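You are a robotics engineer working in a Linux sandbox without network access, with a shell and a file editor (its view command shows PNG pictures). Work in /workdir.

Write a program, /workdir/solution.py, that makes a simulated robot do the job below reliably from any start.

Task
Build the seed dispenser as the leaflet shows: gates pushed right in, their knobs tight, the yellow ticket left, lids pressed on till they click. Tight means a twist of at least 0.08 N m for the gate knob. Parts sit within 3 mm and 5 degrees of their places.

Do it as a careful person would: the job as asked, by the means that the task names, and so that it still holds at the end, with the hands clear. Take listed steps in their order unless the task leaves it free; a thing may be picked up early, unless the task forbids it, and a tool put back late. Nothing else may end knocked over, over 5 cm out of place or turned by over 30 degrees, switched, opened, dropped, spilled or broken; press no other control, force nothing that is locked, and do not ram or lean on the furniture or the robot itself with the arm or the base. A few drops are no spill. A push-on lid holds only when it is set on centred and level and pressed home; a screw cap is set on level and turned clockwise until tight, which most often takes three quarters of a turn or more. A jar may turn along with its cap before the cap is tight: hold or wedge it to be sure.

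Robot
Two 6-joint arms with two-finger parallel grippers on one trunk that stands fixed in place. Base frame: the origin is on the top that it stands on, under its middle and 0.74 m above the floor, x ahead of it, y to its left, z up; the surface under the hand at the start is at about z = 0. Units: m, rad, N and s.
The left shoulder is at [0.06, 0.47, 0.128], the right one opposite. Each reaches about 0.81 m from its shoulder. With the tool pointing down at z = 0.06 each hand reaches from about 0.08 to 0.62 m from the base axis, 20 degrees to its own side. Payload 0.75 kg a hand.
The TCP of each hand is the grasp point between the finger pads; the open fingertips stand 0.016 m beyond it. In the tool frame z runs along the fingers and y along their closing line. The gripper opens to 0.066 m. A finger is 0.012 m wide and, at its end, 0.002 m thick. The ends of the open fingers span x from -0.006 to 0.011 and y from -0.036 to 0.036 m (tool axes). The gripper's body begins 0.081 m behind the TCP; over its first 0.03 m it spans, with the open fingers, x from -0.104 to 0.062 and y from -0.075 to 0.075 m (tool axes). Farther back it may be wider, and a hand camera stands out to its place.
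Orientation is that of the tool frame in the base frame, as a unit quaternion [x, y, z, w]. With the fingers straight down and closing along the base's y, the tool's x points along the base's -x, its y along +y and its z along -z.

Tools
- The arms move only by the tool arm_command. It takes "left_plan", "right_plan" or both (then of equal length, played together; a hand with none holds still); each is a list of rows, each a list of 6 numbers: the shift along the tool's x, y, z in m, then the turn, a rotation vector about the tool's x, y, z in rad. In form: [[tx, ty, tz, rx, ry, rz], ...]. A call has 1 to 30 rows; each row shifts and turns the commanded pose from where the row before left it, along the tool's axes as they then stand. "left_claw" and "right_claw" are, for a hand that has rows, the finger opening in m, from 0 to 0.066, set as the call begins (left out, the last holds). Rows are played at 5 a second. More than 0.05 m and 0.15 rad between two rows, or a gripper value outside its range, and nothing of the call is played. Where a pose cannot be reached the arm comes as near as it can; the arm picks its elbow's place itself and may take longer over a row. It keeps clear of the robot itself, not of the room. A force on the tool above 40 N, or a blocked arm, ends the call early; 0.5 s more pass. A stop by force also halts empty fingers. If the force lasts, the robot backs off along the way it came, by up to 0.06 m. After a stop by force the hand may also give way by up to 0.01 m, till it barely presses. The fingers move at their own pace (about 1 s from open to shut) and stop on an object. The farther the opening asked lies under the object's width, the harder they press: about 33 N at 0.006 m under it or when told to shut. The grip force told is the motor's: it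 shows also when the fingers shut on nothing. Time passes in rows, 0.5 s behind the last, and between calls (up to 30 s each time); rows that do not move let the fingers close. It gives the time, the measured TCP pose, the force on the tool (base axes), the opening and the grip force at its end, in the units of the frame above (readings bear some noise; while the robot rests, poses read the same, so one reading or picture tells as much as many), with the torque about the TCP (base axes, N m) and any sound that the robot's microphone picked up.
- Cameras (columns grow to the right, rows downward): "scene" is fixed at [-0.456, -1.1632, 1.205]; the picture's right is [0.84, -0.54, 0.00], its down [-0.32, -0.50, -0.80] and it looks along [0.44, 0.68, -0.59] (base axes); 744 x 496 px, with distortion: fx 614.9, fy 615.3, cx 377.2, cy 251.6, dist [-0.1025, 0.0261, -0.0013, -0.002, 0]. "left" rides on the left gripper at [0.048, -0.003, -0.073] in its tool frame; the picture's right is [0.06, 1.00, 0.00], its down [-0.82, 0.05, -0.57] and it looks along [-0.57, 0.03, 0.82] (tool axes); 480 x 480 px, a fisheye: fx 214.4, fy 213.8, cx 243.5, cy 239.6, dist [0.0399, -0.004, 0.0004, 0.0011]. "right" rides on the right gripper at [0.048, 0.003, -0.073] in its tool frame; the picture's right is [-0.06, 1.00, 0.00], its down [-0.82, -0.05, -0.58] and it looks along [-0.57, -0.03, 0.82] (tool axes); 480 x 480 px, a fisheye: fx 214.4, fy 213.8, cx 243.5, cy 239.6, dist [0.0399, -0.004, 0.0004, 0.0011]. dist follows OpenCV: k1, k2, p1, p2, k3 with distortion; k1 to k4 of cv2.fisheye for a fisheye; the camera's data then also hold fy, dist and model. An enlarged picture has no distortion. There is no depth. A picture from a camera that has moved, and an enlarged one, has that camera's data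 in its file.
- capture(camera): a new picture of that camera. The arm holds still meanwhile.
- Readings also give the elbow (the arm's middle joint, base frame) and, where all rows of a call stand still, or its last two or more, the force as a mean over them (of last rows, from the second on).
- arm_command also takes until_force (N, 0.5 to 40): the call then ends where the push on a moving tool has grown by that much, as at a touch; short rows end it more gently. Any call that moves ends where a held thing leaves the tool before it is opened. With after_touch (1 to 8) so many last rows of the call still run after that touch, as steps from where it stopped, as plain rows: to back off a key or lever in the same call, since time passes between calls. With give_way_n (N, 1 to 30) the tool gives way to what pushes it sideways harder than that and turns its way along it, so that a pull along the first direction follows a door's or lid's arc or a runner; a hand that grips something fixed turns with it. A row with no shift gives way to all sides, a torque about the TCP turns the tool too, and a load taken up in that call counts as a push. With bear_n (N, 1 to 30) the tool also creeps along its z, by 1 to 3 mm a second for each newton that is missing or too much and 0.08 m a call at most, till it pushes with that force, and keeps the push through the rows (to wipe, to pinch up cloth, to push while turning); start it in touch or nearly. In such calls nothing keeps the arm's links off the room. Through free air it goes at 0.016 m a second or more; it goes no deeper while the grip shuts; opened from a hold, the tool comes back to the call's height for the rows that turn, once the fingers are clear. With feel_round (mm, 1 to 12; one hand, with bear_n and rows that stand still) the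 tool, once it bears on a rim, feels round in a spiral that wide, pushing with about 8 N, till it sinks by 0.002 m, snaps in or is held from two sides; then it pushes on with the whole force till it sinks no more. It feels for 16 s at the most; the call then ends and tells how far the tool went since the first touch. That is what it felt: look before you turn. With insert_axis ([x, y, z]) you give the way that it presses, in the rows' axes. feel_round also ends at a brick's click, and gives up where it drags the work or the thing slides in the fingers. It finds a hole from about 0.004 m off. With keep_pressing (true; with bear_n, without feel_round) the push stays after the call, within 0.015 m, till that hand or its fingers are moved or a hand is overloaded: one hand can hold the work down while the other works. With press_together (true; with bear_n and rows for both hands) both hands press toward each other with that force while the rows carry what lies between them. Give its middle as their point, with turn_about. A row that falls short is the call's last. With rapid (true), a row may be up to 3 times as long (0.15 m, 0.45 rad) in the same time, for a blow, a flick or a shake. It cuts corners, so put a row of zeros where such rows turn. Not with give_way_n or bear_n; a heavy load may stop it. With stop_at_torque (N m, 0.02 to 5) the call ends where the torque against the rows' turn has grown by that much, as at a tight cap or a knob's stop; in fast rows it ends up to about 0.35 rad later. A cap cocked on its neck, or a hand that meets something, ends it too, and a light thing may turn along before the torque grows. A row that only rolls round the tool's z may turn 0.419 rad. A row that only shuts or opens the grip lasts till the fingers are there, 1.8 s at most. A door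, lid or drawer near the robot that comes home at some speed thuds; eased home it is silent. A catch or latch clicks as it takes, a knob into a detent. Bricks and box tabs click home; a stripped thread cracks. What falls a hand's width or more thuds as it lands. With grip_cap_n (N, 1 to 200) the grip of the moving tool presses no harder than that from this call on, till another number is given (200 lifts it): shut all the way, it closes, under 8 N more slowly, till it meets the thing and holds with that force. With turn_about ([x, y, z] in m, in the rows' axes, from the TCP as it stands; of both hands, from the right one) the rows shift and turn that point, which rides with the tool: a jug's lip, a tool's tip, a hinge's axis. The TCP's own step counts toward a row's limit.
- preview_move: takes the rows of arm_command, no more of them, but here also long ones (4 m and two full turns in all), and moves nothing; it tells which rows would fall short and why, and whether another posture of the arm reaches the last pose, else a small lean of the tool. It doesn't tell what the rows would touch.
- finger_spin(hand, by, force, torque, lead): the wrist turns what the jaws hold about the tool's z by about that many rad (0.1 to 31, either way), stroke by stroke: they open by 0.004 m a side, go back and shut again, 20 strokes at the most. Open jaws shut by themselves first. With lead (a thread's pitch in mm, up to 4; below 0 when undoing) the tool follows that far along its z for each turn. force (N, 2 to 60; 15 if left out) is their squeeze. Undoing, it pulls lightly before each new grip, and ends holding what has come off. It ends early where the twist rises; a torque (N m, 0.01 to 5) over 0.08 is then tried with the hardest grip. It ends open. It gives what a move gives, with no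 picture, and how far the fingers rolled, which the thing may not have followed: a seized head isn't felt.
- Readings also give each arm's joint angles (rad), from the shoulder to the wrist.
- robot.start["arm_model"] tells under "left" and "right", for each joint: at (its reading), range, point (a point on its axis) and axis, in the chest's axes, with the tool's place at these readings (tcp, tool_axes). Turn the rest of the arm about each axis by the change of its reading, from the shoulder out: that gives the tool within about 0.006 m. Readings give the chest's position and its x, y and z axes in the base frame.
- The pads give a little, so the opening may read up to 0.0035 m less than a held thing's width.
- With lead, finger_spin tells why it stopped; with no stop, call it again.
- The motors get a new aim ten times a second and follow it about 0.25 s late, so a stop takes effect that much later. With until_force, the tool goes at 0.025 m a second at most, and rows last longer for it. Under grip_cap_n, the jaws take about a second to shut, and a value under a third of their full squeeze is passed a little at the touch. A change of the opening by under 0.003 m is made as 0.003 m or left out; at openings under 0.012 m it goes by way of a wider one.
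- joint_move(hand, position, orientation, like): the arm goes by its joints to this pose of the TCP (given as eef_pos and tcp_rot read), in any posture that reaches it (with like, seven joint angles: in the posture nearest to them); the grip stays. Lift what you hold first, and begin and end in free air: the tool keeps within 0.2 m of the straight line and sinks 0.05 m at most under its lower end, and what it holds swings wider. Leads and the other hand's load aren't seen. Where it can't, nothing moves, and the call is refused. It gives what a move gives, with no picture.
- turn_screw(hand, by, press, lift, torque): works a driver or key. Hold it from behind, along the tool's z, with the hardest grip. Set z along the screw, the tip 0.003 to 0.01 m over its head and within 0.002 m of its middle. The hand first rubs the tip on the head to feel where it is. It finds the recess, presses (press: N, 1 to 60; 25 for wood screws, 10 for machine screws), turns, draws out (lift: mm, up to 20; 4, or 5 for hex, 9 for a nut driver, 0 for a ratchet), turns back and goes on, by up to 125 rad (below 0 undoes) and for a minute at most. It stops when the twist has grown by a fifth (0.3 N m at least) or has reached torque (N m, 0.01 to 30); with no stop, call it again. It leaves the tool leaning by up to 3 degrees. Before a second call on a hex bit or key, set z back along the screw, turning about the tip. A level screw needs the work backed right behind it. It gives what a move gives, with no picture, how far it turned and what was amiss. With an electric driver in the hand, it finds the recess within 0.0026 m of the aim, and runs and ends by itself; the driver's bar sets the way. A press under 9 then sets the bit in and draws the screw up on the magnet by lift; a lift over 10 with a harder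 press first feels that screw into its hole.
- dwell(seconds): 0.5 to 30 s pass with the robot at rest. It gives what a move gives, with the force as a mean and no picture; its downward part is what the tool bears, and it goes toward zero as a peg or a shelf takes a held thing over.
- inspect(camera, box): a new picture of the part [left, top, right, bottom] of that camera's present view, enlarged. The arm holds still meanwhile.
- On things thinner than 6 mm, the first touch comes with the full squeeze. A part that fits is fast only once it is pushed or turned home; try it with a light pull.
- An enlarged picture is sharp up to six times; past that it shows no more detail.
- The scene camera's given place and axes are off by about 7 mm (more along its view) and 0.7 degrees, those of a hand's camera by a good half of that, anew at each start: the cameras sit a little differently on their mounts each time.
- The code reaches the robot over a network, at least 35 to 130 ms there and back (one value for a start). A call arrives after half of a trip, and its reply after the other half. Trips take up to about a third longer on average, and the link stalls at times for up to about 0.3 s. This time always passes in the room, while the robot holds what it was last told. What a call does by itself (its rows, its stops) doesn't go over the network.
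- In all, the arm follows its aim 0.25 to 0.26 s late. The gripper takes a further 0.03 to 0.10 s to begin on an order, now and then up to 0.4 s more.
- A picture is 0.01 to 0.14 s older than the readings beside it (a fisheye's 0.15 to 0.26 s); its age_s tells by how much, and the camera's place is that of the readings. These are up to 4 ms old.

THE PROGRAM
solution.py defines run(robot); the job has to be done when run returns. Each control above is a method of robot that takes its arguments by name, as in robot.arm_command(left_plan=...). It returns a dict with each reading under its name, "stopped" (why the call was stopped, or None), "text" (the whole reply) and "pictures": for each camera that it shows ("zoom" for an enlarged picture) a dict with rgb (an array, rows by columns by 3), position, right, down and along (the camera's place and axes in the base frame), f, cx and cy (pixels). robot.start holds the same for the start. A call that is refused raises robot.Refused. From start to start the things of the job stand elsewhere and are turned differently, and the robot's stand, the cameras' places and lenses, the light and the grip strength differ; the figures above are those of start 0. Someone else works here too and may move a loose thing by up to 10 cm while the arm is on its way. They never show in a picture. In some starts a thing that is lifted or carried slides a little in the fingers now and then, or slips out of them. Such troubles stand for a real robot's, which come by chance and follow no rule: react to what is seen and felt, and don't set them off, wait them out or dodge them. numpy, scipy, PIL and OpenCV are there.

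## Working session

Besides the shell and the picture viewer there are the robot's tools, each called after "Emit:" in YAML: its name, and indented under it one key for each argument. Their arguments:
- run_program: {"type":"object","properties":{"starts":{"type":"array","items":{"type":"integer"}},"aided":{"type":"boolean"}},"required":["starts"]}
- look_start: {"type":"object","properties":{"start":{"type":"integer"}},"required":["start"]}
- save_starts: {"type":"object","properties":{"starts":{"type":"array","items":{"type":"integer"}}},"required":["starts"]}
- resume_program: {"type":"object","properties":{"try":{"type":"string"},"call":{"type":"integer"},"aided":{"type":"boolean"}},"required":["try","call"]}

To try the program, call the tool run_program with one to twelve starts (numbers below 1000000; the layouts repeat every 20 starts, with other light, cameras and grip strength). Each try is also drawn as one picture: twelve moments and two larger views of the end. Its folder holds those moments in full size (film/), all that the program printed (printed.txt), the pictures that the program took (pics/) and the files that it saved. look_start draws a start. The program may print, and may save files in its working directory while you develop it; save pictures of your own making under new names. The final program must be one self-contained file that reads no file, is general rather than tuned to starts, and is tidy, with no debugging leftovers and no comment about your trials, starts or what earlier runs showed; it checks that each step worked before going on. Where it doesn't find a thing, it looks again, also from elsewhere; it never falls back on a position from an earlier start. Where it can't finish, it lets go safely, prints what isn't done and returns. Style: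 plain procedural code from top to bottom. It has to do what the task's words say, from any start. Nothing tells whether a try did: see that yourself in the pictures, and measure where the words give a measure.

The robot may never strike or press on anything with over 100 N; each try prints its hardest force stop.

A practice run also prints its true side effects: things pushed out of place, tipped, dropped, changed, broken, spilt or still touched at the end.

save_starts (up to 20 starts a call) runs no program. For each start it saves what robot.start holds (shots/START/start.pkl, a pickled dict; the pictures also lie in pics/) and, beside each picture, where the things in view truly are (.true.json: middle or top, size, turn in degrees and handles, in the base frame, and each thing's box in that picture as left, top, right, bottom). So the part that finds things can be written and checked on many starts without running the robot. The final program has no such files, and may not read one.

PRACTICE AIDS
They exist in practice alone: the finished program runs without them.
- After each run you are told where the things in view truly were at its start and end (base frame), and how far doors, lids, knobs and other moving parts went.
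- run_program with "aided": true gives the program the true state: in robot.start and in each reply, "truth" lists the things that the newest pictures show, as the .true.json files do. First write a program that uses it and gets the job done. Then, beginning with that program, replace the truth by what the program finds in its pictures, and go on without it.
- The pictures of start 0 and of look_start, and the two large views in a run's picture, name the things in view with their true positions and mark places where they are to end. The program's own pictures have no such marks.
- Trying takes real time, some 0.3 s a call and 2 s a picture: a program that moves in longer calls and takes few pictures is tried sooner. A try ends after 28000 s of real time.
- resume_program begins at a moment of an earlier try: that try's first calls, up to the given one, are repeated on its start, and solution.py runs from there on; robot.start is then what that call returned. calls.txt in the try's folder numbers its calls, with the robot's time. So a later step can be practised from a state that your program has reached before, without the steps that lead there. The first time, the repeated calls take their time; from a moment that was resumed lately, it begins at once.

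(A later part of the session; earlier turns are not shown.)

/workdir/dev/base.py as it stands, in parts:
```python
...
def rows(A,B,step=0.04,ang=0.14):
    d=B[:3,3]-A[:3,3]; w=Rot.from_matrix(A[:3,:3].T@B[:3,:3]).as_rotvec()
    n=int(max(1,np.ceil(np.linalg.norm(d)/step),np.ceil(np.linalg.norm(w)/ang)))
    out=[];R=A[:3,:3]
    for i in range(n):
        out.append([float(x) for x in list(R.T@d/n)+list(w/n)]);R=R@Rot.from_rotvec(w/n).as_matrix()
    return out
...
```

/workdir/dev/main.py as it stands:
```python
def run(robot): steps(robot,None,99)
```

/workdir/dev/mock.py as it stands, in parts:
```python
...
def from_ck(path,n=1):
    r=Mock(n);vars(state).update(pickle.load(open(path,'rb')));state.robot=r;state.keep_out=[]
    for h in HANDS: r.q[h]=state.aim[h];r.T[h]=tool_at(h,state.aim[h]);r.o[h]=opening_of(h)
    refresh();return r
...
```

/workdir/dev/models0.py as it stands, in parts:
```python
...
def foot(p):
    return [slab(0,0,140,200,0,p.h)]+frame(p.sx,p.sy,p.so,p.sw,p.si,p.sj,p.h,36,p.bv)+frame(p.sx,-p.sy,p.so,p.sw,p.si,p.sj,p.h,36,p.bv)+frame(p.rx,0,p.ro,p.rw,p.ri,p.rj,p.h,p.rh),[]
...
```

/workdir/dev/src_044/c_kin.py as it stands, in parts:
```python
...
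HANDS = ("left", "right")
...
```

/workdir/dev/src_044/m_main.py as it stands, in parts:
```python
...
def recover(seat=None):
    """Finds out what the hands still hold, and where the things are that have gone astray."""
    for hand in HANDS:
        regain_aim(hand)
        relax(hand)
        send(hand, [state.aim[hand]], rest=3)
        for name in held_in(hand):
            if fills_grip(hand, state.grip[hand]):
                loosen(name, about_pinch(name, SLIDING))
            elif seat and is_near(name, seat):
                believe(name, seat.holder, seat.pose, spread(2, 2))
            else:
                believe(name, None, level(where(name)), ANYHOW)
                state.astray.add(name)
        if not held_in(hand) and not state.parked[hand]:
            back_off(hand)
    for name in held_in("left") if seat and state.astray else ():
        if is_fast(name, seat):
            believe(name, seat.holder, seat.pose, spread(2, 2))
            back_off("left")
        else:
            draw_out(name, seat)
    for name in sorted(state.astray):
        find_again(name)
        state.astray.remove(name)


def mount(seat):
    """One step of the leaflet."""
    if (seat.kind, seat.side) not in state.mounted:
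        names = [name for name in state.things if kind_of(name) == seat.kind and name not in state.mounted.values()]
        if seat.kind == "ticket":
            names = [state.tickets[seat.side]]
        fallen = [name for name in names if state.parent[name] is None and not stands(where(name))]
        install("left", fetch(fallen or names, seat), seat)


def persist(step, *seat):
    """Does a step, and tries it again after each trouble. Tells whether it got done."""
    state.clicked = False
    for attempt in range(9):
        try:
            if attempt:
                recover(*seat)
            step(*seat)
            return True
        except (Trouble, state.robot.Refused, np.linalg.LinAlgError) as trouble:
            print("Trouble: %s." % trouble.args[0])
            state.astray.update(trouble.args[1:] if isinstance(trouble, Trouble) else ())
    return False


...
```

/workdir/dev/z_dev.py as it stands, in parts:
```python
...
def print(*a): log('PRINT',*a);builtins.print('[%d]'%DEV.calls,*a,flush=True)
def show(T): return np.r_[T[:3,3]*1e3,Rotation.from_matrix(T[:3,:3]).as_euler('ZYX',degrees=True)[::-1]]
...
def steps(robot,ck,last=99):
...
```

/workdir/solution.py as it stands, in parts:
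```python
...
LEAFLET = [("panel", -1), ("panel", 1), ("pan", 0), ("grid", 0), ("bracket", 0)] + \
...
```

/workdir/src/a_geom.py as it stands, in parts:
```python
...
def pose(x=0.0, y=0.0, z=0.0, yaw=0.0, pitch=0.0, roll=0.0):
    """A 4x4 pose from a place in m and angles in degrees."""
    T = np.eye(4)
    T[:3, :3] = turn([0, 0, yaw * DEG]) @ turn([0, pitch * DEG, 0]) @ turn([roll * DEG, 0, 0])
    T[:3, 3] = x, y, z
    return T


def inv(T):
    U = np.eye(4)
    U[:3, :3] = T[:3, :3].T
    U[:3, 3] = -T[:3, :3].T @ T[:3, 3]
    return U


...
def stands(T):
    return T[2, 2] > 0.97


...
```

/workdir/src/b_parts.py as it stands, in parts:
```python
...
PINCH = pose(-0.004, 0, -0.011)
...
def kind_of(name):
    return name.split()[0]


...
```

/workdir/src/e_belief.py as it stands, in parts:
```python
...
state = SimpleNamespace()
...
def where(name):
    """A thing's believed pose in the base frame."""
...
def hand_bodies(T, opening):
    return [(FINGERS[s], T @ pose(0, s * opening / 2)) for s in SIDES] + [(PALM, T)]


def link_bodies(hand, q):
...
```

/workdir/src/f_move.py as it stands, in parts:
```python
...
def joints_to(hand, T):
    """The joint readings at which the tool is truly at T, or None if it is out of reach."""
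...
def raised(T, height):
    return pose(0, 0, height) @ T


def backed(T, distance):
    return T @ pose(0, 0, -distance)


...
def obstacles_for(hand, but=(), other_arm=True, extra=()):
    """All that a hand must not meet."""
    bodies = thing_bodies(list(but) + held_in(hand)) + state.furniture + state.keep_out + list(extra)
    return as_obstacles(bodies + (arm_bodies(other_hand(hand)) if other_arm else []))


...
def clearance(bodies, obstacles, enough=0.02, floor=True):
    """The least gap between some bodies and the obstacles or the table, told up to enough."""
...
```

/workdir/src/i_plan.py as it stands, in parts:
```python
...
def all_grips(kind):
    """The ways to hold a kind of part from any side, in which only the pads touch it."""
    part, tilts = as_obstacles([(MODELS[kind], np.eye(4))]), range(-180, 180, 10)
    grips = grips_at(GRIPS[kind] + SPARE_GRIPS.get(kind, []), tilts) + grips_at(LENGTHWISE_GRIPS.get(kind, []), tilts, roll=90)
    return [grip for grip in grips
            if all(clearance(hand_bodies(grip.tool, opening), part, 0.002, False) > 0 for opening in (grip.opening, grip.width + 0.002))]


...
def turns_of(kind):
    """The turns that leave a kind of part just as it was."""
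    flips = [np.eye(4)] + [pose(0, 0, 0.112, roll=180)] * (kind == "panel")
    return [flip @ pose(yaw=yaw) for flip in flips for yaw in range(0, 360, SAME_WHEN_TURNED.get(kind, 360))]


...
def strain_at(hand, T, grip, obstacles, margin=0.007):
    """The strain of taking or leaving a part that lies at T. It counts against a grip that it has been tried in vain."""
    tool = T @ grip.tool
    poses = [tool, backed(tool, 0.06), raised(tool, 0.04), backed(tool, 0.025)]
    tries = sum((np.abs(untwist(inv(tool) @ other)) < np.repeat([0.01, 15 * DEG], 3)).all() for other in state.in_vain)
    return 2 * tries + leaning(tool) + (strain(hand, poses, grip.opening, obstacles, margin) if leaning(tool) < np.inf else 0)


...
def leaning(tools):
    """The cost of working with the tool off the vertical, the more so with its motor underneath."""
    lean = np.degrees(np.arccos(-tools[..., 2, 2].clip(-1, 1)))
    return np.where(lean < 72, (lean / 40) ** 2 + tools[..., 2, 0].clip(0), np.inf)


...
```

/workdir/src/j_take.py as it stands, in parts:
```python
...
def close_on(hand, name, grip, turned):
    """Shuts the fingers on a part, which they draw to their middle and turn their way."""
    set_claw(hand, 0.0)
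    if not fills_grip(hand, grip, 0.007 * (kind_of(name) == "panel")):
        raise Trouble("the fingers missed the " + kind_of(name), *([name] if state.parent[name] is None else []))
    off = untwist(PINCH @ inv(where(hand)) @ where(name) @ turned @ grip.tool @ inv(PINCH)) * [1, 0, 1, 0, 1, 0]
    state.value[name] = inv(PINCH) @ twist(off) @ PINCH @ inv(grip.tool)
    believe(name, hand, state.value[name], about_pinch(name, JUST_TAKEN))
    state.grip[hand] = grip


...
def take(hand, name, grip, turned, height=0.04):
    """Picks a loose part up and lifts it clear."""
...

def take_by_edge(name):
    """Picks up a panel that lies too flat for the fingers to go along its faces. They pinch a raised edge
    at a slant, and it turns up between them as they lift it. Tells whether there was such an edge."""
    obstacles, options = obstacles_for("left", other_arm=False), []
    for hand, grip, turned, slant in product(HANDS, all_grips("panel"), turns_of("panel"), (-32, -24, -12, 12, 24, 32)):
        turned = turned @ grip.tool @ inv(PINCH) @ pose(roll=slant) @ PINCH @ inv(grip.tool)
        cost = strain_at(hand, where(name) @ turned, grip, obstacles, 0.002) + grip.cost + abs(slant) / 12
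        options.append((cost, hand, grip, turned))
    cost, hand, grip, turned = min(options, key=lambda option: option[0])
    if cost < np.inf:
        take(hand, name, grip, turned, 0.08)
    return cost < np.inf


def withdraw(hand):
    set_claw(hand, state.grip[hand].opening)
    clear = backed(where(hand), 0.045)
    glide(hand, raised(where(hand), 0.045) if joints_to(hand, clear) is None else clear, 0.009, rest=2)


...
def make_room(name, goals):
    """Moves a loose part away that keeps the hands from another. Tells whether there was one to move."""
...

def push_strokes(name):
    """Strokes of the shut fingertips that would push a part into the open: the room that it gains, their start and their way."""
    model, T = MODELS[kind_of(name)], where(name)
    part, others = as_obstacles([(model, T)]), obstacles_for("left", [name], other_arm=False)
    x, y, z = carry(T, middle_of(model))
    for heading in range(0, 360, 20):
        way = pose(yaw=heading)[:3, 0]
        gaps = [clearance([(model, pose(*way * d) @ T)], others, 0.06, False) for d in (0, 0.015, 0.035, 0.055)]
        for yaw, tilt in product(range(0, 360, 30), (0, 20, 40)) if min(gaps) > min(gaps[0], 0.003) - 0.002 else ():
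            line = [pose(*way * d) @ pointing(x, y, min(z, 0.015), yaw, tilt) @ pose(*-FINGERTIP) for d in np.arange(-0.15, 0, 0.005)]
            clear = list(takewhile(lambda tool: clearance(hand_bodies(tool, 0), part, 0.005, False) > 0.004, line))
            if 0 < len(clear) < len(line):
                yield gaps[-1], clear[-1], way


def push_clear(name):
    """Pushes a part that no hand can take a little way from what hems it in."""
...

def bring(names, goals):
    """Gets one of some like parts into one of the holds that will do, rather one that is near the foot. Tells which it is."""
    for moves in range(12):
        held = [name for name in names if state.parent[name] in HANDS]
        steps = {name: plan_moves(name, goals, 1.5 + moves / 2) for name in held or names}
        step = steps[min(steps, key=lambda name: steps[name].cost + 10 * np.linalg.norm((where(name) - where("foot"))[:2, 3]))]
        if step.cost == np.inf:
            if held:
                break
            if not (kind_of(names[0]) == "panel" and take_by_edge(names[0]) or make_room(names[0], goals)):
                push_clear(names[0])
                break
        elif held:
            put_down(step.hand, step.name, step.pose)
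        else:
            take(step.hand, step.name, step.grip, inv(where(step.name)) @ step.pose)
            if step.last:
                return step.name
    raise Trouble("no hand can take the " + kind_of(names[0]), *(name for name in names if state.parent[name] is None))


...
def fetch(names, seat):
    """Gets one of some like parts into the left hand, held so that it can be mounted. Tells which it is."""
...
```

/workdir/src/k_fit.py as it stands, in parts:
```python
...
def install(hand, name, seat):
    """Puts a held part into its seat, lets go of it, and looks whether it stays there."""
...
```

```bash
cd /workdir && cat > /tmp/t8.py <<'E'
import sys;sys.path.insert(0,'/workdir/dev')
from plan_test import *
for ck in ('045_start15/ck/707.pkl','045_start17/ck/718.pkl'):
    r=from_ck('/workdir/runs/'+ck);state.in_vain=[];state.unsure=set()
    name='hopper 2';ob=obstacles_for('left',[name],other_arm=False);rows=[]
    for hand in HANDS:
      for g in all_grips('hopper'):
        for sl in (0,-12,12,-24,24):
          tool=where(name)@g.tool@inv(PINCH)@pose(roll=sl)@PINCH
          if leaning(tool)==np.inf: continue
          qs=[joints_to(hand,T) for T in (tool,backed(tool,.06),raised(tool,.04))]
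          if any(q is None for q in qs): continue
          f=min(clearance(hand_bodies(T,g.opening)[:2],ob) for T in (tool,backed(tool,.06),raised(tool,.04)))
          p=min(clearance(hand_bodies(T,g.opening)[2:]+link_bodies(hand,q),ob) for T,q in zip((tool,backed(tool,.06),raised(tool,.04)),qs))
          rows.append((min(f+.006,p),hand,sl,show(g.tool@inv(PINCH)),g.width,round(f*1e3,1),round(p*1e3,1)))
    print(ck,state.mounted.keys())
    for x in sorted([x for x in rows if x[2]==0],key=lambda x:-x[0])[:4]+sorted(rows,key=lambda x:-x[0])[:6]: print(x[1:])
E
python -W ignore /tmp/t8.py
```

```text
045_start15/ck/707.pkl dict_keys([('foot', 0), ('panel', -1), ('panel', 1), ('pan', 0), ('grid', 0), ('bracket', 0), ('spout', -1), ('spout', 1), ('gate', -1), ('gate', 1)])
('left', 0, array([-18.5,   0. ,   4.8,   0. , -40. ,  90. ]), 0.003, np.float64(17.6), np.float64(-7.1))
('right', 0, array([-18.5,   0. ,   4.8,   0. , -40. ,  90. ]), 0.003, np.float64(17.6), np.float64(-7.1))
('left', 0, array([-18.5,   0. ,   5.1,   0. ,  30. , -90. ]), 0.003, np.float64(18.6), np.float64(-7.1))
('right', 0, array([-18.5,   0. ,   5.1,   0. ,  30. , -90. ]), 0.003, np.float64(18.6), np.float64(-7.1))
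('right', -24, array([  0. ,  18.5,   5.6,   0. , -20. , 180. ]), 0.003, 20.0, np.float64(15.5))
('right', 24, array([ 0. , 18.5,  5.6,  0. , 20. ,  0. ]), 0.003, 20.0, np.float64(15.5))
('right', -24, array([  0. ,  18.5,   5.1,   0. , -30. , 180. ]), 0.003, np.float64(16.7), np.float64(13.0))
('right', 12, array([-18.5,   0. ,   4.8,   0. , -40. ,  90. ]), 0.003, np.float64(7.1), np.float64(12.2))
('right', -12, array([-18.5,   0. ,   5.1,   0. ,  30. , -90. ]), 0.003, np.float64(9.7), np.float64(11.8))
('right', 24, array([ 0. , 18.5,  5.1,  0. , 30. ,  0. ]), 0.003, np.float64(14.2), np.float64(7.8))
045_start17/ck/718.pkl dict_keys([('foot', 0), ('panel', -1), ('panel', 1), ('pan', 0), ('grid', 0), ('bracket', 0), ('spout', -1), ('spout', 1), ('gate', -1), ('gate', 1), ('hopper', -1)])
('left', 0, array([ 36.5,   0. , 106.4, 180. ,  20. ,  90. ]), 0.003, np.float64(-3.5), np.float64(-11.5))
('left', 0, array([  36.5,    0. ,  107.2, -180. ,   40. ,   90. ]), 0.003, np.float64(-10.3), np.float64(-11.8))
('left', 0, array([  0. ,   0. , 104.4, 180. , -70. ,  -0. ]), 0.058, np.float64(-11.4), np.float64(-12.4))
('right', 0, array([  0. ,   0. , 104.4, 180. , -70. ,  -0. ]), 0.058, np.float64(-11.4), np.float64(-12.4))
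('left', 24, array([-44.5,   0. ,  96.2,  90. ,   0. , 120. ]), 0.0155, np.float64(17.1), 20.0)
('left', -12, array([-44.5,   0. ,  96.2, -90. ,   0. , -60. ]), 0.0155, np.float64(17.3), 20.0)
('left', -24, array([-44.5,   0. ,  96.2, -90. ,   0. , -60. ]), 0.0155, np.float64(14.2), 20.0)
('right', -24, array([  8. , -27.5, 107.2, 180. ,  50. , 180. ]), 0.003, 20.0, 20.0)
('right', 24, array([  8. , -27.5, 107.2, 180. , -50. ,  -0. ]), 0.003, 20.0, 20.0)
('right', 12, array([-44.5,   0. ,  96.2,  90. ,   0. , 120. ]), 0.0155, 20.0, 20.0)
```

```bash
cd /workdir && python - <<'E'
p='src/j_take.py';s=open(p).read()
a=s.index('def push_strokes');b=s.index('def bring(')
open('dev/push_clear.py','w').write(s[a:b])
s=s[:a]+s[b:]
s=s.replace('''            if held:
                break
            if not (kind_of(names[0]) == "panel" and take_by_edge(names[0]) or make_room(names[0], goals)):
                push_clear(names[0])
                break
''','''            if held or not (make_room(names[0], goals) or take_aslant(names[0])):
                break
''')
a=s.index('def take_by_edge');b=s.index('def withdraw(')
s=s[:a]+'''def take_aslant(name):
    """Picks up a part that lies too flat or too hemmed in for the fingers to go along its faces. They pinch
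    an edge at a slant, and the part turns into line as they lift it. Tells whether there was such an edge."""
    kind, obstacles, options = kind_of(name), obstacles_for("left", other_arm=False), []
    for hand, grip, turned, slant in product(HANDS, all_grips(kind), turns_of(kind), (-32, -24, -12, 12, 24, 32)):
        turned = turned @ grip.tool @ inv(PINCH) @ pose(roll=slant) @ PINCH @ inv(grip.tool)
        cost = strain_at(hand, where(name) @ turned, grip, obstacles, 0.002) + grip.cost + abs(slant) / 12
        options.append((cost, hand, grip, turned))
    cost, hand, grip, turned = min(options, key=lambda option: option[0])
    if cost < np.inf:
        take(hand, name, grip, turned, 0.08)
    return cost < np.inf


'''+s[b:]
s=s.replace('''0.007 * (kind_of(name) == "panel")''','''0.007 * (not stands(where(name)))''')
s=s.replace('''    """Gets one of some like parts into one of the holds that will do, rather one that is near the foot. Tells which it is."""
    for moves in range(12):
''','''    """Gets one of some like parts into one of the holds that will do, rather one that has toppled or is near the foot. Tells which."""
    def precedence(name):
        return 10 * np.linalg.norm((where(name) - where("foot"))[:2, 3]) + 30 * stands(where(name))

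    for moves in range(12):
''')
s=s.replace('''steps[name].cost + 10 * np.linalg.norm((where(name) - where("foot"))[:2, 3]))]''','''steps[name].cost + precedence(name))]''')
open(p,'w').write(s)
p='src/m_main.py';s=open(p).read()
s=s.replace('''        if seat.kind == "ticket":
            names = [state.tickets[seat.side]]
        fallen = [name for name in names if state.parent[name] is None and not stands(where(name))]
        install("left", fetch(fallen or names, seat), seat)
''','''        install("left", fetch([state.tickets[seat.side]] if seat.kind == "ticket" else names, seat), seat)
''')
open(p,'w').write(s)
p='dev/z_dev.py';s=open(p).read()
s=s.replace('take_by_edge','take_aslant')
open(p,'w').write(s)
E
grep -n "def fetch" -A32 src/j_take.py
```

```text
200:def fetch(names, seat):
201-    """Gets one of some like parts into the left hand, held so that it can be mounted. Tells which it is."""
202-    kind = kind_of(names[0])
203-    mounting = mounting_grips(kind, seat, names)
204-    if not mounting:
205-        raise Trouble("the %s's seat is out of reach" % kind)
206-    for name in held_in("left") + held_in("right"):
207-        if name not in names:
208-            set_aside(name)
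209-    for name in names:
210-        if state.parent[name] == seat.holder:
211-            take_back(name, seat)
212-    for name in held_in("left"):
213-        if is_fast(name, seat):
214-            return name
215-        draw_out(name, seat)
216-        if can_mount(name, seat):
217-            return name
218-    if kind not in GIVING_GRIPS:
219-        return bring(names, [(cost, "left", grip) for cost, grip in mounting])
220-    for name in held_in("left"):
221-        hand_over(name, giving_grips(name, mounting))
222-    if not held_in("right"):
223-        bring(names, [(cost, "right", grip) for cost, grip in giving_grips(names[0], mounting)])
224-    hand_over(held_in("right")[0], mounting)
225-    return held_in("left")[0]
226-
227-
```

```bash
cd /workdir && python - <<'E'
p='src/m_main.py';s=open(p).read()
s=s.replace('''    state.clicked = False
    for attempt in range(9):
        try:
            if attempt:
                recover(*seat)
            step(*seat)
            return True
        except (Trouble, state.robot.Refused, np.linalg.LinAlgError) as trouble:
            print("Trouble: %s." % trouble.args[0])
            state.astray.update(trouble.args[1:] if isinstance(trouble, Trouble) else ())
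    return False
''','''    state.clicked, troubles = False, []
    while len(troubles) < 9 and sum(trouble.startswith("can't find") for trouble in troubles) < 3:
        try:
            if troubles:
                recover(*seat)
            step(*seat)
            return True
        except (Trouble, state.robot.Refused, np.linalg.LinAlgError) as trouble:
            troubles.append(str(trouble.args[0]))
            print("Trouble: %s." % troubles[-1])
            state.astray.update(trouble.args[1:] if isinstance(trouble, Trouble) else ())
    return False
''')
s=s.replace('''    """Finds out what the hands still hold, and where the things are that have gone astray."""
    for hand in HANDS:
''','''    """Finds out what the hands still hold, and where the things are that have gone astray."""
    state.keep_out = []
    for hand in HANDS:
''')
open(p,'w').write(s)
E
cp dev/main.py dev/main_prev.py
cat > dev/go2.sh <<'E'
#!/bin/bash
# go2.sh RUN CALL [rec] : resume build for forced-drop runs (no knobs)
echo "DEV.rec=${3:-0}
def run(robot): steps(robot,'$(ls -d /workdir/runs/$1|head -1)/ck/$2.pkl',[s for s in LEAFLET[:${4:-13}] if s[0]!='knob'])" > /workdir/dev/main.py
/workdir/dev/build.sh z_dev.py main.py; python -m py_compile /workdir/solution.py
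E
chmod +x dev/go2.sh; dev/go2.sh 045_start17 718; grep "CHECKPOINT trouble\|PRINT" runs/045_start18/log.txt | tail -8; sed -n 716,720p runs/045_start17/calls.txt; cp -r src dev/src_045
```

```text
[217 291s] PRINT Trouble: forced drop of grid.
[217 291s] CHECKPOINT trouble call 217 real 499 cpu 32
[333 427s] PRINT Trouble: the dispenser is not where it was.
[333 427s] CHECKPOINT trouble call 333 real 765 cpu 55
[343 449s] PRINT ENDED BY KeyError('planes')
[343 449s] PRINT END mounted 3 real 806 cpu 57
716 1144.5 s inspect
717 1160.2 s arm_command
718 1160.3 s inspect
719 1174.5 s capture
720 1182.5 s arm_command
```

Emit:
resume_program:
  try: "045_start17"
  call: 718
  aided: true

```text
start 17: the program ran to its end; ended at 1268 s after 67 calls; force stops 0; side effects: none; picture: runs/046_start17/film.png
truly, at the start (base frame, m): dispenser foot middle [0.428, 0.145, 0.018], turned -88.0 degrees; bin bracket middle [0.218, 0.346, 0.024], turned -92.0 degrees; spill pan middle [0.391, 0.342, 0.009], turned 28.0 degrees; spill grid middle [0.637, 0.244, 0.007], turned -77.0 degrees; side panel middle [0.556, 0.481, 0.062], turned -58.0 degrees; spout housing middle [0.363, -0.007, 0.032], turned -88.0 degrees; slide gate middle [0.265, 0.179, 0.014], turned -83.0 degrees; seed hopper middle [0.462, -0.015, 0.058], turned -91.0 degrees; hopper pane middle [0.414, -0.243, 0.037], turned -98.0 degrees; chia price ticket middle [0.336, -0.231, 0.029], turned -98.0 degrees; side panel middle [0.581, 0.44, 0.062], turned -58.0 degrees; spout housing middle [0.353, -0.135, 0.032], turned -77.0 degrees; slide gate middle [0.249, 0.109, 0.014], turned -87.0 degrees; seed hopper middle [0.477, -0.108, 0.058], turned -79.0 degrees; hopper pane middle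 [0.454, -0.248, 0.037], turned -98.0 degrees; flax price ticket middle [0.376, -0.237, 0.029], turned -98.0 degrees
truly, at the end (base frame, m): dispenser foot middle [0.428, 0.145, 0.018], turned -88.0 degrees; bin bracket middle [0.428, 0.145, 0.123], turned -88.0 degrees; spill pan middle [0.428, 0.144, 0.021], turned 92.0 degrees; spill grid middle [0.429, 0.144, 0.023], turned -88.0 degrees; side panel middle [0.425, 0.229, 0.068], turned -88.0 degrees; spout housing middle [0.424, 0.099, 0.125], turned -88.0 degrees; slide gate middle [0.402, 0.098, 0.146], turned -88.0 degrees; seed hopper middle [0.421, 0.19, 0.2], turned -89.0 degrees; hopper pane middle [0.414, -0.243, 0.037], turned -98.0 degrees; chia price ticket middle [0.336, -0.231, 0.029], turned -98.0 degrees; side panel middle [0.43, 0.061, 0.068], turned -88.0 degrees; spout housing middle [0.421, 0.19, 0.125], turned -88.0 degrees; slide gate middle [0.399, 0.189, 0.146], turned -88.0 degrees; seed hopper middle [0.425, 0.099, 0.2], turned -88.0 degrees; hopper pane middle [0.454, -0.248, 0.037], turned -98.0 degrees; flax price ticket middle [0.376, -0.237, 0.029], turned -98.0 degrees
[785] 11 of 11 parts are mounted.
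[785] END mounted 11 real 1443 cpu 19
```

```bash
cd /workdir && diff -r src dev/src_045 && echo same; grep -v "stops so far" runs/046_start17/log.txt | grep -v "accept\|support\| mv " | cut -c1-170 | head -40; ls runs | tail -3
```

```text
same
[718 1160s] STEP panel -1
[718 1160s] CHECKPOINT done panel -1 call 718 real 1261 cpu 1
[718 1160s] STEP panel 1
[718 1160s] CHECKPOINT done panel 1 call 718 real 1261 cpu 1
[718 1160s] STEP pan 0
[718 1160s] CHECKPOINT done pan 0 call 718 real 1261 cpu 1
[718 1160s] STEP grid 0
[718 1160s] CHECKPOINT done grid 0 call 718 real 1261 cpu 1
[718 1160s] STEP bracket 0
[718 1160s] CHECKPOINT done bracket 0 call 718 real 1261 cpu 1
[718 1160s] STEP spout -1
[718 1160s] CHECKPOINT done spout -1 call 718 real 1261 cpu 1
[718 1160s] STEP spout 1
[718 1160s] CHECKPOINT done spout 1 call 718 real 1261 cpu 1
[718 1160s] STEP gate -1
[718 1160s] CHECKPOINT done gate -1 call 718 real 1261 cpu 1
[718 1160s] STEP gate 1
[718 1160s] CHECKPOINT done gate 1 call 718 real 1261 cpu 1
[718 1160s] STEP hopper -1
[718 1160s] CHECKPOINT done hopper -1 call 718 real 1261 cpu 1
[718 1160s] STEP hopper 1
[718 1160s]   PLAN hopper 2 inf cpu 2
[718 1160s] MAKE ROOM hopper 2
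[718 1160s]   PLAN hopper 2 inf cpu 3
[718 1160s]   PLAN hopper 2 inf cpu 4
[718 1160s]   PLAN hopper 2 inf cpu 5
[718 1160s]   PLAN hopper 2 inf cpu 6
[718 1160s] BY EDGE hopper 2
[718 1160s] GRASP right hopper 2 grip [  8. -28. 107.] yaw 0 tilt 30 [472. -18.   5. -17.  -0.   1.]
[728 1180s]   opening 2.0 grip 33.3
[730 1184s]   in hand [ 0.3 -0.   2.   1.1 -0.5 -0.4]
[730 1184s] BY EDGE True
[730 1184s]   PLAN hopper 2 4.4 right held False cpu 8
[730 1184s] PUT right hopper 2 [284. 102.   0.   0.   0.  30.]
[732 1191s]   in hand [ 0.3 -0.   2.   0.7 -0.5 -0.3]
[740 1200s]   PLAN hopper 2 1.7 left grip [  0.   0. 104.] yaw 0 tilt 10 True cpu 10
[741 1205s] GRASP left hopper 2 grip [  0.   0. 104.] yaw 0 tilt 10 [286. 103.   0.  -0.  -0.  30.]
[751 1218s]   opening 57.1 grip 32.6
[753 1220s]   in hand [ 0.8  0.  -2.5 -0.  -0.2  0.1]
[753 1220s] CHECKPOINT holding hopper 2 call 753 real 1355 cpu 11
045_start21
045_start23
046_start17
```

```bash
cd /workdir && ls && ls dev | head -100 && cat dev/go2.sh && cat dev/build.sh && cat dev/go.sh && wc -l src/*.py && diff -r src dev/src_045 && echo same
```

```text
__pycache__
dev
log.txt
pics
runs
shots
solution.py
src
start0
base.py
build.sh
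cal1.pkl
cal2.pkl
drop.py
drop2.py
edge.py
enter_stats.py
exp1.py
exp2.py
exp3.py
exp4.py
exp5.py
fall_test.py
geom.py
go.sh
go2.sh
gridv.py
kin.py
lean_test.py
lg.sh
main.py
main_prev.py
mock.py
models0.py
mont.py
ov.sh
par.json
pfit.py
ph.py
plan_test.py
push_clear.py
rec.sh
src_030
src_032
src_033
src_034
src_035
src_036
src_037
src_040
src_042
src_044
src_045
stats.py
sub.py
t1.py
t10.py
t2.py
t3.py
t4.py
t5.py
t6.py
t7.py
t8.py
t9.py
tools.py
u1.py
u2.py
u3.py
u4.py
u5.py
u6.py
unused.py
v1.py
v2.py
w1.py
x1.py
z_dev.py
#!/bin/bash
# go2.sh RUN CALL [rec] : resume build for forced-drop runs (no knobs)
echo "DEV.rec=${3:-0}
def run(robot): steps(robot,'$(ls -d /workdir/runs/$1|head -1)/ck/$2.pkl',[s for s in LEAFLET[:${4:-13}] if s[0]!='knob'])" > /workdir/dev/main.py
/workdir/dev/build.sh z_dev.py main.py; python -m py_compile /workdir/solution.py
#!/bin/bash
# build.sh [dev files...]
cd /workdir/src; cat [a-y]_*.py $(for f in "$@"; do echo /workdir/dev/$f; done) > /workdir/solution.py
#!/bin/bash
# go.sh RUN CALL LAST : dev build that resumes from a checkpoint
if [ "$1" = "-" ]; then ck=None; else ck="'$(ls -d /workdir/runs/$1*|head -1)/ck/$2.pkl'"; fi
echo "def run(robot): steps(robot,$ck,${3:-99})" > /workdir/dev/main.py
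/workdir/dev/build.sh z_dev.py main.py; python -m py_compile /workdir/solution.py
   197 src/a_geom.py
   104 src/b_parts.py
    87 src/c_kin.py
   219 src/d_edge.py
   168 src/e_belief.py
   313 src/f_move.py
   225 src/g_look.py
   146 src/h_find.py
   158 src/h_stray.py
   275 src/i_plan.py
   227 src/j_take.py
   287 src/k_fit.py
   112 src/m_main.py
  2518 total
same
```

```bash
cd /workdir && dev/go2.sh 045_start18 333 1 6 && cat dev/main.py && cat src/m_main.py && cat src/h_stray.py
```

```text
DEV.rec=1
def run(robot): steps(robot,'/workdir/runs/045_start18/ck/333.pkl',[s for s in LEAFLET[:6] if s[0]!='knob'])
# ---------------------------------------------------------------- the job

def back_off(hand):
    """Draws an empty hand back from whatever it was at, and up over whatever may have fallen."""
    if opening_of(hand) < 0.06:
        set_claw(hand, max(opening_of(hand) + 0.012, state.grip[hand].opening if hand in state.grip else 0))
    for back, up in ((0.04, 0), (0, min(0.08, 0.16 - where(hand)[2, 3]))):
        T = raised(backed(where(hand), back), up)
        if back + up > 0 and joints_to(hand, T) is not None:
            glide(hand, T, 0.009)


def recover(seat=None):
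    """Finds out what the hands still hold, and where the things are that have gone astray."""
    state.keep_out = []
    for hand in HANDS:
        regain_aim(hand)
        relax(hand)
        send(hand, [state.aim[hand]], rest=3)
        for name in held_in(hand):
            if fills_grip(hand, state.grip[hand]):
                loosen(name, about_pinch(name, SLIDING))
            elif seat and is_near(name, seat):
                believe(name, seat.holder, seat.pose, spread(2, 2))
            else:
                believe(name, None, level(where(name)), ANYHOW)
                state.astray.add(name)
        if not held_in(hand) and not state.parked[hand]:
            back_off(hand)
    for name in held_in("left") if seat and state.astray else ():
        if is_fast(name, seat):
            believe(name, seat.holder, seat.pose, spread(2, 2))
            back_off("left")
        else:
            draw_out(name, seat)
    for name in sorted(state.astray):
        find_again(name)
        state.astray.remove(name)


def mount(seat):
    """One step of the leaflet."""
    if (seat.kind, seat.side) not in state.mounted:
        names = [name for name in state.things if kind_of(name) == seat.kind and name not in state.mounted.values()]
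        install("left", fetch([state.tickets[seat.side]] if seat.kind == "ticket" else names, seat), seat)


def persist(step, *seat):
    """Does a step, and tries it again after each trouble. Tells whether it got done."""
    state.clicked, troubles = False, []
    while len(troubles) < 9 and sum(trouble.startswith("can't find") for trouble in troubles) < 3:
        try:
            if troubles:
                recover(*seat)
            step(*seat)
            return True
        except (Trouble, state.robot.Refused, np.linalg.LinAlgError) as trouble:
            troubles.append(str(trouble.args[0]))
            print("Trouble: %s." % troubles[-1])
            state.astray.update(trouble.args[1:] if isinstance(trouble, Trouble) else ())
    return False


def empty_hands(seat):
    """Sets down what the hands still hold."""
    for name in held_in("left") + held_in("right"):
        if seat and is_fast(name, seat):
            believe(name, seat.holder, seat.pose, spread(2, 2))
            withdraw("left")
        else:
            if seat:
                draw_out(name, seat)
            set_aside(name)


def leave():
    """Takes the hands clear. What they couldn't set down is lowered onto whatever lies below."""
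    for hand in HANDS:
        for name in held_in(hand):
            lower = [joints_to(hand, raised(where(hand), -depth)) for depth in np.arange(0.003, 0.4, 0.003)]
            free = list(takewhile(lambda q: q is not None and arm_clearance(hand, q, obstacles_for(hand)) > 0, lower))
            if free:
                glide(hand, true_tool(hand, free[-1]), 0.006, rest=2)
            believe(name, None, where(name), ANYHOW)
            back_off(hand)
        park(hand)


def run(robot):
    start_beliefs(robot)
    seat = None
    if persist(survey):
        for kind, side in LEAFLET:
            seat = seat_for(kind, side)
            if not persist(mount, seat):
                break
            if kind == "knob":
                persist(push_gate, seat_for("gate", side))
    state.astray.clear()
    if persist(empty_hands, seat):
        for side in SIDES:
            if ("knob", side) in state.mounted and not persist(push_gate, seat_for("gate", side)):
                state.doubts.append(state.mounted["gate", side])
    state.astray.clear()
    persist(leave)
    for kind, side in LEAFLET:
        part = {1: "left ", -1: "right ", 0: ""}[side] + kind
        if (kind, side) not in state.mounted:
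            print("Not done: the %s." % part)
        elif state.mounted[kind, side] in state.doubts:
            print("The %s may not sit right." % part)
    print("%d of %d parts are mounted." % (len(state.mounted) - 1, len(LEAFLET)))
# ---------------------------------------------------------------- finding what has fallen or been moved

ANYHOW, FALLEN = spread(20, 15), spread((4, 4, 6), (6, 6, 4))
KNOCKED = spread((3, 3, 0.01), (0.01, 0.01, 4))


def silhouette(view, bodies):
    """The pixels that some bodies cover."""
    mask = np.zeros(view["tone"].shape[:2], np.uint8)
    for model, T in bodies:
        for corners in model["solids"]:
            X = carry(inv(view["eye"]) @ T, corners)
            if (X[:, 2] > 0.01).mean() > 0.4:
                X[:, 2] = X[:, 2].clip(0.01)
                cv2.fillConvexPoly(mask, cv2.convexHull(project(view, X).clip(-3000, 3000).astype(np.int32)), 1)
    return mask > 0


def grown(mask, pixels):
    return cv2.dilate(mask.astype(np.uint8), cv2.getStructuringElement(cv2.MORPH_ELLIPSE, (2 * pixels + 1,) * 2)) > 0


def in_work_area(places):
    return (np.abs(places - [0.37, 0.05]) < [0.41, 0.6]).all(-1)


def table_in(view):
    """The pixels that show the part of the table that is worked on, if nothing is in the way."""
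    v, u = np.indices(view["tone"].shape[:2])
    rays = np.dstack([u - view["cx"], v - view["cy"], np.full(u.shape, view["f"])]) @ view["eye"][:3, :3].T
    return in_work_area(view["eye"][:2, 3] + rays[..., :2] * view["eye"][2, 3] / (-rays[..., 2:]).clip(1e-3))


def search_view(view, name):
    """Readies a picture for the search for a thing. It tells where bare table should show and where that has a strange
    colour instead. Edges count for less on bare table, and where known things account for them."""
    group = with_contents(name)
    anchor(view, group, 6)
    view = dict(placed(view), bodies=bodies_before(view, group), wooden=kind_of(name) in WOODEN)
    known, white = grown(silhouette(view, view["bodies"]), 4), view["rgb"][..., 2] > 205
    glaring = (view["rgb"][..., 0] > 251) & ~(white & (kind_of(name) in WHITE))
    bare = table_in(view) & ~known & ~glaring
    tones = cv2.GaussianBlur(np.log(view["rgb"].astype(np.float32) + 10), (0, 0), 1.2)
    warmth, tint = tones @ np.float32([1, 0, -1]), tones @ np.float32([1, -2, 1])
    wood, cast = (np.percentile(warmth[bare], 65), np.median(tint[bare])) if bare.any() else (0.0, 0.0)
    like_wood = (warmth > 0.45 * wood) & (warmth < wood + 0.6) & (np.abs(tint - cast) < 0.12)
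    strange = grown(~grown(~bare | like_wood, 2), 2)
    weight = np.where(view["wooden"] | grown(glaring | strange, 8), 1, np.where(known, 0.7, 0.3)).astype(np.float32)
    weight[silhouette(view, state.furniture)] *= 0.5
    for model, T in thing_bodies(group):
        for u, v in gather([view], model, T, in_the_way(view["eye"][:3, 3], model, T, view["bodies"]))[0]["uv"]:
            cv2.circle(weight, (round(u), round(v)), 3, 0.2, -1)
    blobs = cv2.connectedComponents(grown(strange, 3).astype(np.uint8))[1] * strange
    return dict(view, bare=bare, blobs=blobs, brown=warmth + tint > wood + cast - 0.22, unexplained=weight,
                around=as_obstacles(thing_bodies(group) + state.furniture))


def suits_colours(view, model, T):
    """How well a model's outline agrees with the blobs of strange colour that it touches, from 0 to 1.
    A wooden thing only has to be brown in good part."""
    outline = silhouette(view, [(model, T)])
    if view["wooden"]:
        return min(0.8, 2 * (outline & view["brown"]).sum() / (outline.sum() + 1) - 0.45)
    hit = outline & (view["blobs"] > 0)
    missed = np.isin(view["blobs"], np.unique(view["blobs"][hit])) & grown(outline, 25) & ~outline
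    return (hit.sum() + 0.06 * outline.sum()) / ((outline & view["bare"]).sum() + missed.sum() + 0.1 * outline.sum() + 1)


def stray_fit(view, model, T, cov):
    """A fit whose merit also tells whether it suits the colours, and whether it neither floats nor sinks into anything."""
    found = fit([view], model, T, cov, in_the_way(view["eye"][:3, 3], model, T, view["bodies"]))
    colour = suits_colours(view, model, found["pose"]) - 0.8
    gap, middle = abs(clearance([(model, found["pose"])], view["around"])), carry(found["pose"], [middle_of(model)])
    possible = in_work_area(middle[0, :2]) and all(gap_to(other, carry(inv(U), middle), 0.01) > 0 for other, U in state.furniture)
    return dict(found, merit=possible * (merit_of(found, view, model) + 0.3 * colour - 12 * np.clip(gap - 0.003, 0, 0.02)))


def stray_fits(view, name, around, reach, leaning):
    """Fits of a thing near a pose in each way that it may lie, also on other things. The best come first."""
    kind, model, kept = kind_of(name), body_of(with_contents(name)), []
    lies = [raised(T, height) for T in resting_poses(kind) for height in (0, 0.02)] + (leaning_poses(kind) if leaning else [])
    likely = sweep(view, model, [around @ T for T in lies], reach, 180 if kind in TOPPLED else 90, step_for(model))
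    fits = [stray_fit(view, model, T, in_own_axes(T, FALLEN, middle_of(model))) for T in islice(likely, 24)]
    for found in sorted(fits, key=lambda found: -found["merit"]):
        if all(apart(model, found["pose"], other["pose"]) > 0.003 for other in kept):
            kept.append(found)
    return kept[:6]


def look_near(name, around, reach, attempt):
    """A picture of the table near a pose, by a hand that is free if there is one within reach."""
    size, hand = radius_of(body_of(with_contents(name))), nearer_hand(around[:3, 3])
    hand = other_hand(hand) if held_in(hand) and abs(around[1, 3]) < 0.2 else hand
    park(other_hand(hand))
    view = look_over(around[:3, 3], reach + 0.8 * size, 2 * size, attempt, hand, 0.27)
    return view and search_view(view, name)


def look_from_aside(name, T, first):
    """One more picture of a thing that seems to lie at T, from well away from where the first was taken."""
    hand, model = first["hand"], body_of(with_contents(name))

    def worth(tool):
        eye = carry(tool, state.value[hand + " camera"][:3, 3])
        shown = shown_share(eye, model, T, thing_bodies(with_contents(name)) + state.furniture)
        return shown + min(0.4, 3 * np.linalg.norm(eye - first["eye"][:3, 3]))

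    travel(hand, max(viewpoints(hand, carry(T, middle_of(model)), 0.1 + 2 * radius_of(model), 35) + [where(hand)], key=worth))
    return search_view(photograph(hand, carry(T, corners_of(model)), 0.2), name)


def examine(name, around, attempt):
    """Looks closely from two sides at a place where a thing may lie. Tells whether it is there."""
    def on_both(T, views):
        fits = [stray_fit(view, model, T, spread(2.5, 2)) for view in views]
        return {"pose": fits[-1]["pose"], "merit": np.mean([found["merit"] for found in fits])}

    kind, model = kind_of(name), body_of(with_contents(name))
    first = look_near(name, around, 0.03, attempt)
    fits = stray_fits(first, name, around, 0.04, True) if first else []
    if not fits or fits[0]["merit"] < LIKENESS[kind] - 0.25:
        return False
    views = [first, look_from_aside(name, fits[0]["pose"], first)]
    fits += stray_fits(views[1], name, around, 0.04, True)
    best = max((on_both(found["pose"], views) for found in fits), key=lambda found: found["merit"])
    best = max([best] + [on_both(best["pose"] @ turned, views) for turned in LOOKALIKES.get(kind, ())], key=lambda found: found["merit"])
    if best["merit"] < LIKENESS[kind] - 0.13:
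        return False
    T = best["pose"]
    flat = T[2, 2] > np.cos(4 * DEG) and abs(T[2, 3]) < 0.004
    believe(name, None, level(T) if flat else T, spread((3, 3, 0.2), (0.1, 0.1, 3)) if flat else spread(2, 2))
    sense(views[1], with_contents(name), spread(0.5, 0.5))
    return True


def find_again(name):
    """Searches outward for a thing from where it was last, and makes sure of it from close by."""
    model, tried = body_of(with_contents(name)), []
    start = level(where(name) @ pose(*middle_of(model)))
    for other in state.things:
        if state.parent[other] is None and other != "foot" and np.linalg.norm((where(other) - start)[:2, 3]) < 0.15:
            loosen(other, in_own_axes(where(other), KNOCKED, (0, 0, 0)))
    for attempt, around in enumerate(outward_from(start)):
        view = look_near(name, around, 0.12, attempt if attempt < 2 else 0)
        for found in stray_fits(view, name, around, 0.12, False) if view else ():
            at = carry(found["pose"], middle_of(model))[:2]
            if found["merit"] > 0.35 * LIKENESS[kind_of(name)] and all(np.linalg.norm(at - other) > 0.03 for other in tried):
                tried.append(at)
                state.keep_out = [(model, found["pose"])]
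                there = examine(name, pose(*at, 0, yaw_of(start)), attempt % 2)
                state.keep_out = []
                if there:
                    return
        if attempt == 0:
            tried.clear()
    raise Trouble("can't find the " + kind_of(name))
```

Emit:
resume_program:
  try: "045_start18"
  call: 333
  aided: true

```text
start 18: the program ran to its end; ended at 609 s after 107 calls; force stops 1, the hardest at 40 N; side effects: none; picture: runs/047_start18/film.png
truly, at the start (base frame, m): dispenser foot middle [0.427, 0.148, 0.018], turned -89.0 degrees; bin bracket middle [0.226, 0.329, 0.024], turned -123.0 degrees; spill pan middle [0.41, 0.345, 0.009], turned 8.0 degrees; spill grid middle [0.594, 0.243, 0.007], turned -68.0 degrees; side panel middle [0.484, 0.513, 0.062], turned -121.0 degrees; spout housing middle [0.367, -0.012, 0.032], turned -74.0 degrees; slide gate middle [0.236, 0.174, 0.014], turned -85.0 degrees; seed hopper middle [0.49, -0.022, 0.058], turned -95.0 degrees; hopper pane middle [0.474, -0.223, 0.037], turned -113.0 degrees; chia price ticket middle [0.402, -0.192, 0.029], turned -113.0 degrees; side panel middle [0.46, 0.472, 0.062], turned -121.0 degrees; spout housing middle [0.357, -0.097, 0.032], turned -85.0 degrees; slide gate middle [0.28, 0.091, 0.014], turned -95.0 degrees; seed hopper middle [0.474, -0.1, 0.058], turned -90.0 degrees; hopper pane middle [0.511, -0.239, 0.037], turned -113.0 degrees; flax price ticket middle [0.438, -0.207, 0.029], turned -113.0 degrees
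truly, at the end (base frame, m): dispenser foot middle [0.402, 0.151, 0.018], turned -79.0 degrees; bin bracket middle [0.226, 0.329, 0.024], turned -123.0 degrees; spill pan middle [0.402, 0.151, 0.021], turned 102.0 degrees; spill grid middle [0.268, 0.414, 0.037], turned -99.0 degrees; side panel middle [0.386, 0.233, 0.068], turned -79.0 degrees; spout housing middle [0.367, -0.012, 0.032], turned -74.0 degrees; slide gate middle [0.236, 0.174, 0.014], turned -85.0 degrees; seed hopper middle [0.49, -0.022, 0.058], turned -95.0 degrees; hopper pane middle [0.474, -0.223, 0.037], turned -113.0 degrees; chia price ticket middle [0.402, -0.192, 0.029], turned -113.0 degrees; side panel middle [0.419, 0.069, 0.068], turned -79.0 degrees; spout housing middle [0.357, -0.097, 0.032], turned -85.0 degrees; slide gate middle [0.28, 0.091, 0.014], turned -95.0 degrees; seed hopper middle [0.474, -0.1, 0.058], turned -90.0 degrees; hopper pane middle [0.511, -0.239, 0.037], turned -113.0 degrees; flax price ticket middle [0.438, -0.207, 0.029], turned -113.0 degrees
[340] Trouble: the left arm was stopped: stopped in row 4 (left hand): the force on the tool passed its limit at 40 N (the readings are from after the stop); the commanded pose is now the measured one.
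[359] Trouble: no hand can take the grid.
[364] Trouble: no hand can take the grid.
[369] Trouble: no hand can take the grid.
[374] Trouble: no hand can take the grid.
[379] Trouble: no hand can take the grid.
[384] Trouble: no hand can take the grid.
[389] Trouble: no hand can take the grid.
[393] Trouble: no hand can take the grid.
[397] Trouble: no hand can take the grid.
[397] Trouble: there is no room to set the grid down.
[401] Trouble: there is no room to set the grid down.
[405] Trouble: there is no room to set the grid down.
[409] Trouble: there is no room to set the grid down.
[413] Trouble: there is no room to set the grid down.
[417] Trouble: there is no room to set the grid down.
[421] Trouble: there is no room to set the grid down.
[426] Trouble: there is no room to set the grid down.
[430] Trouble: there is no room to set the grid down.
[436] Trouble: the right arm has no free way.
[440] Not done: the grid.
[440] Not done: the bracket.
[440] Not done: the right spout.
[440] 3 of 6 parts are mounted.
[440] END mounted 3 real 820 cpu 42
```

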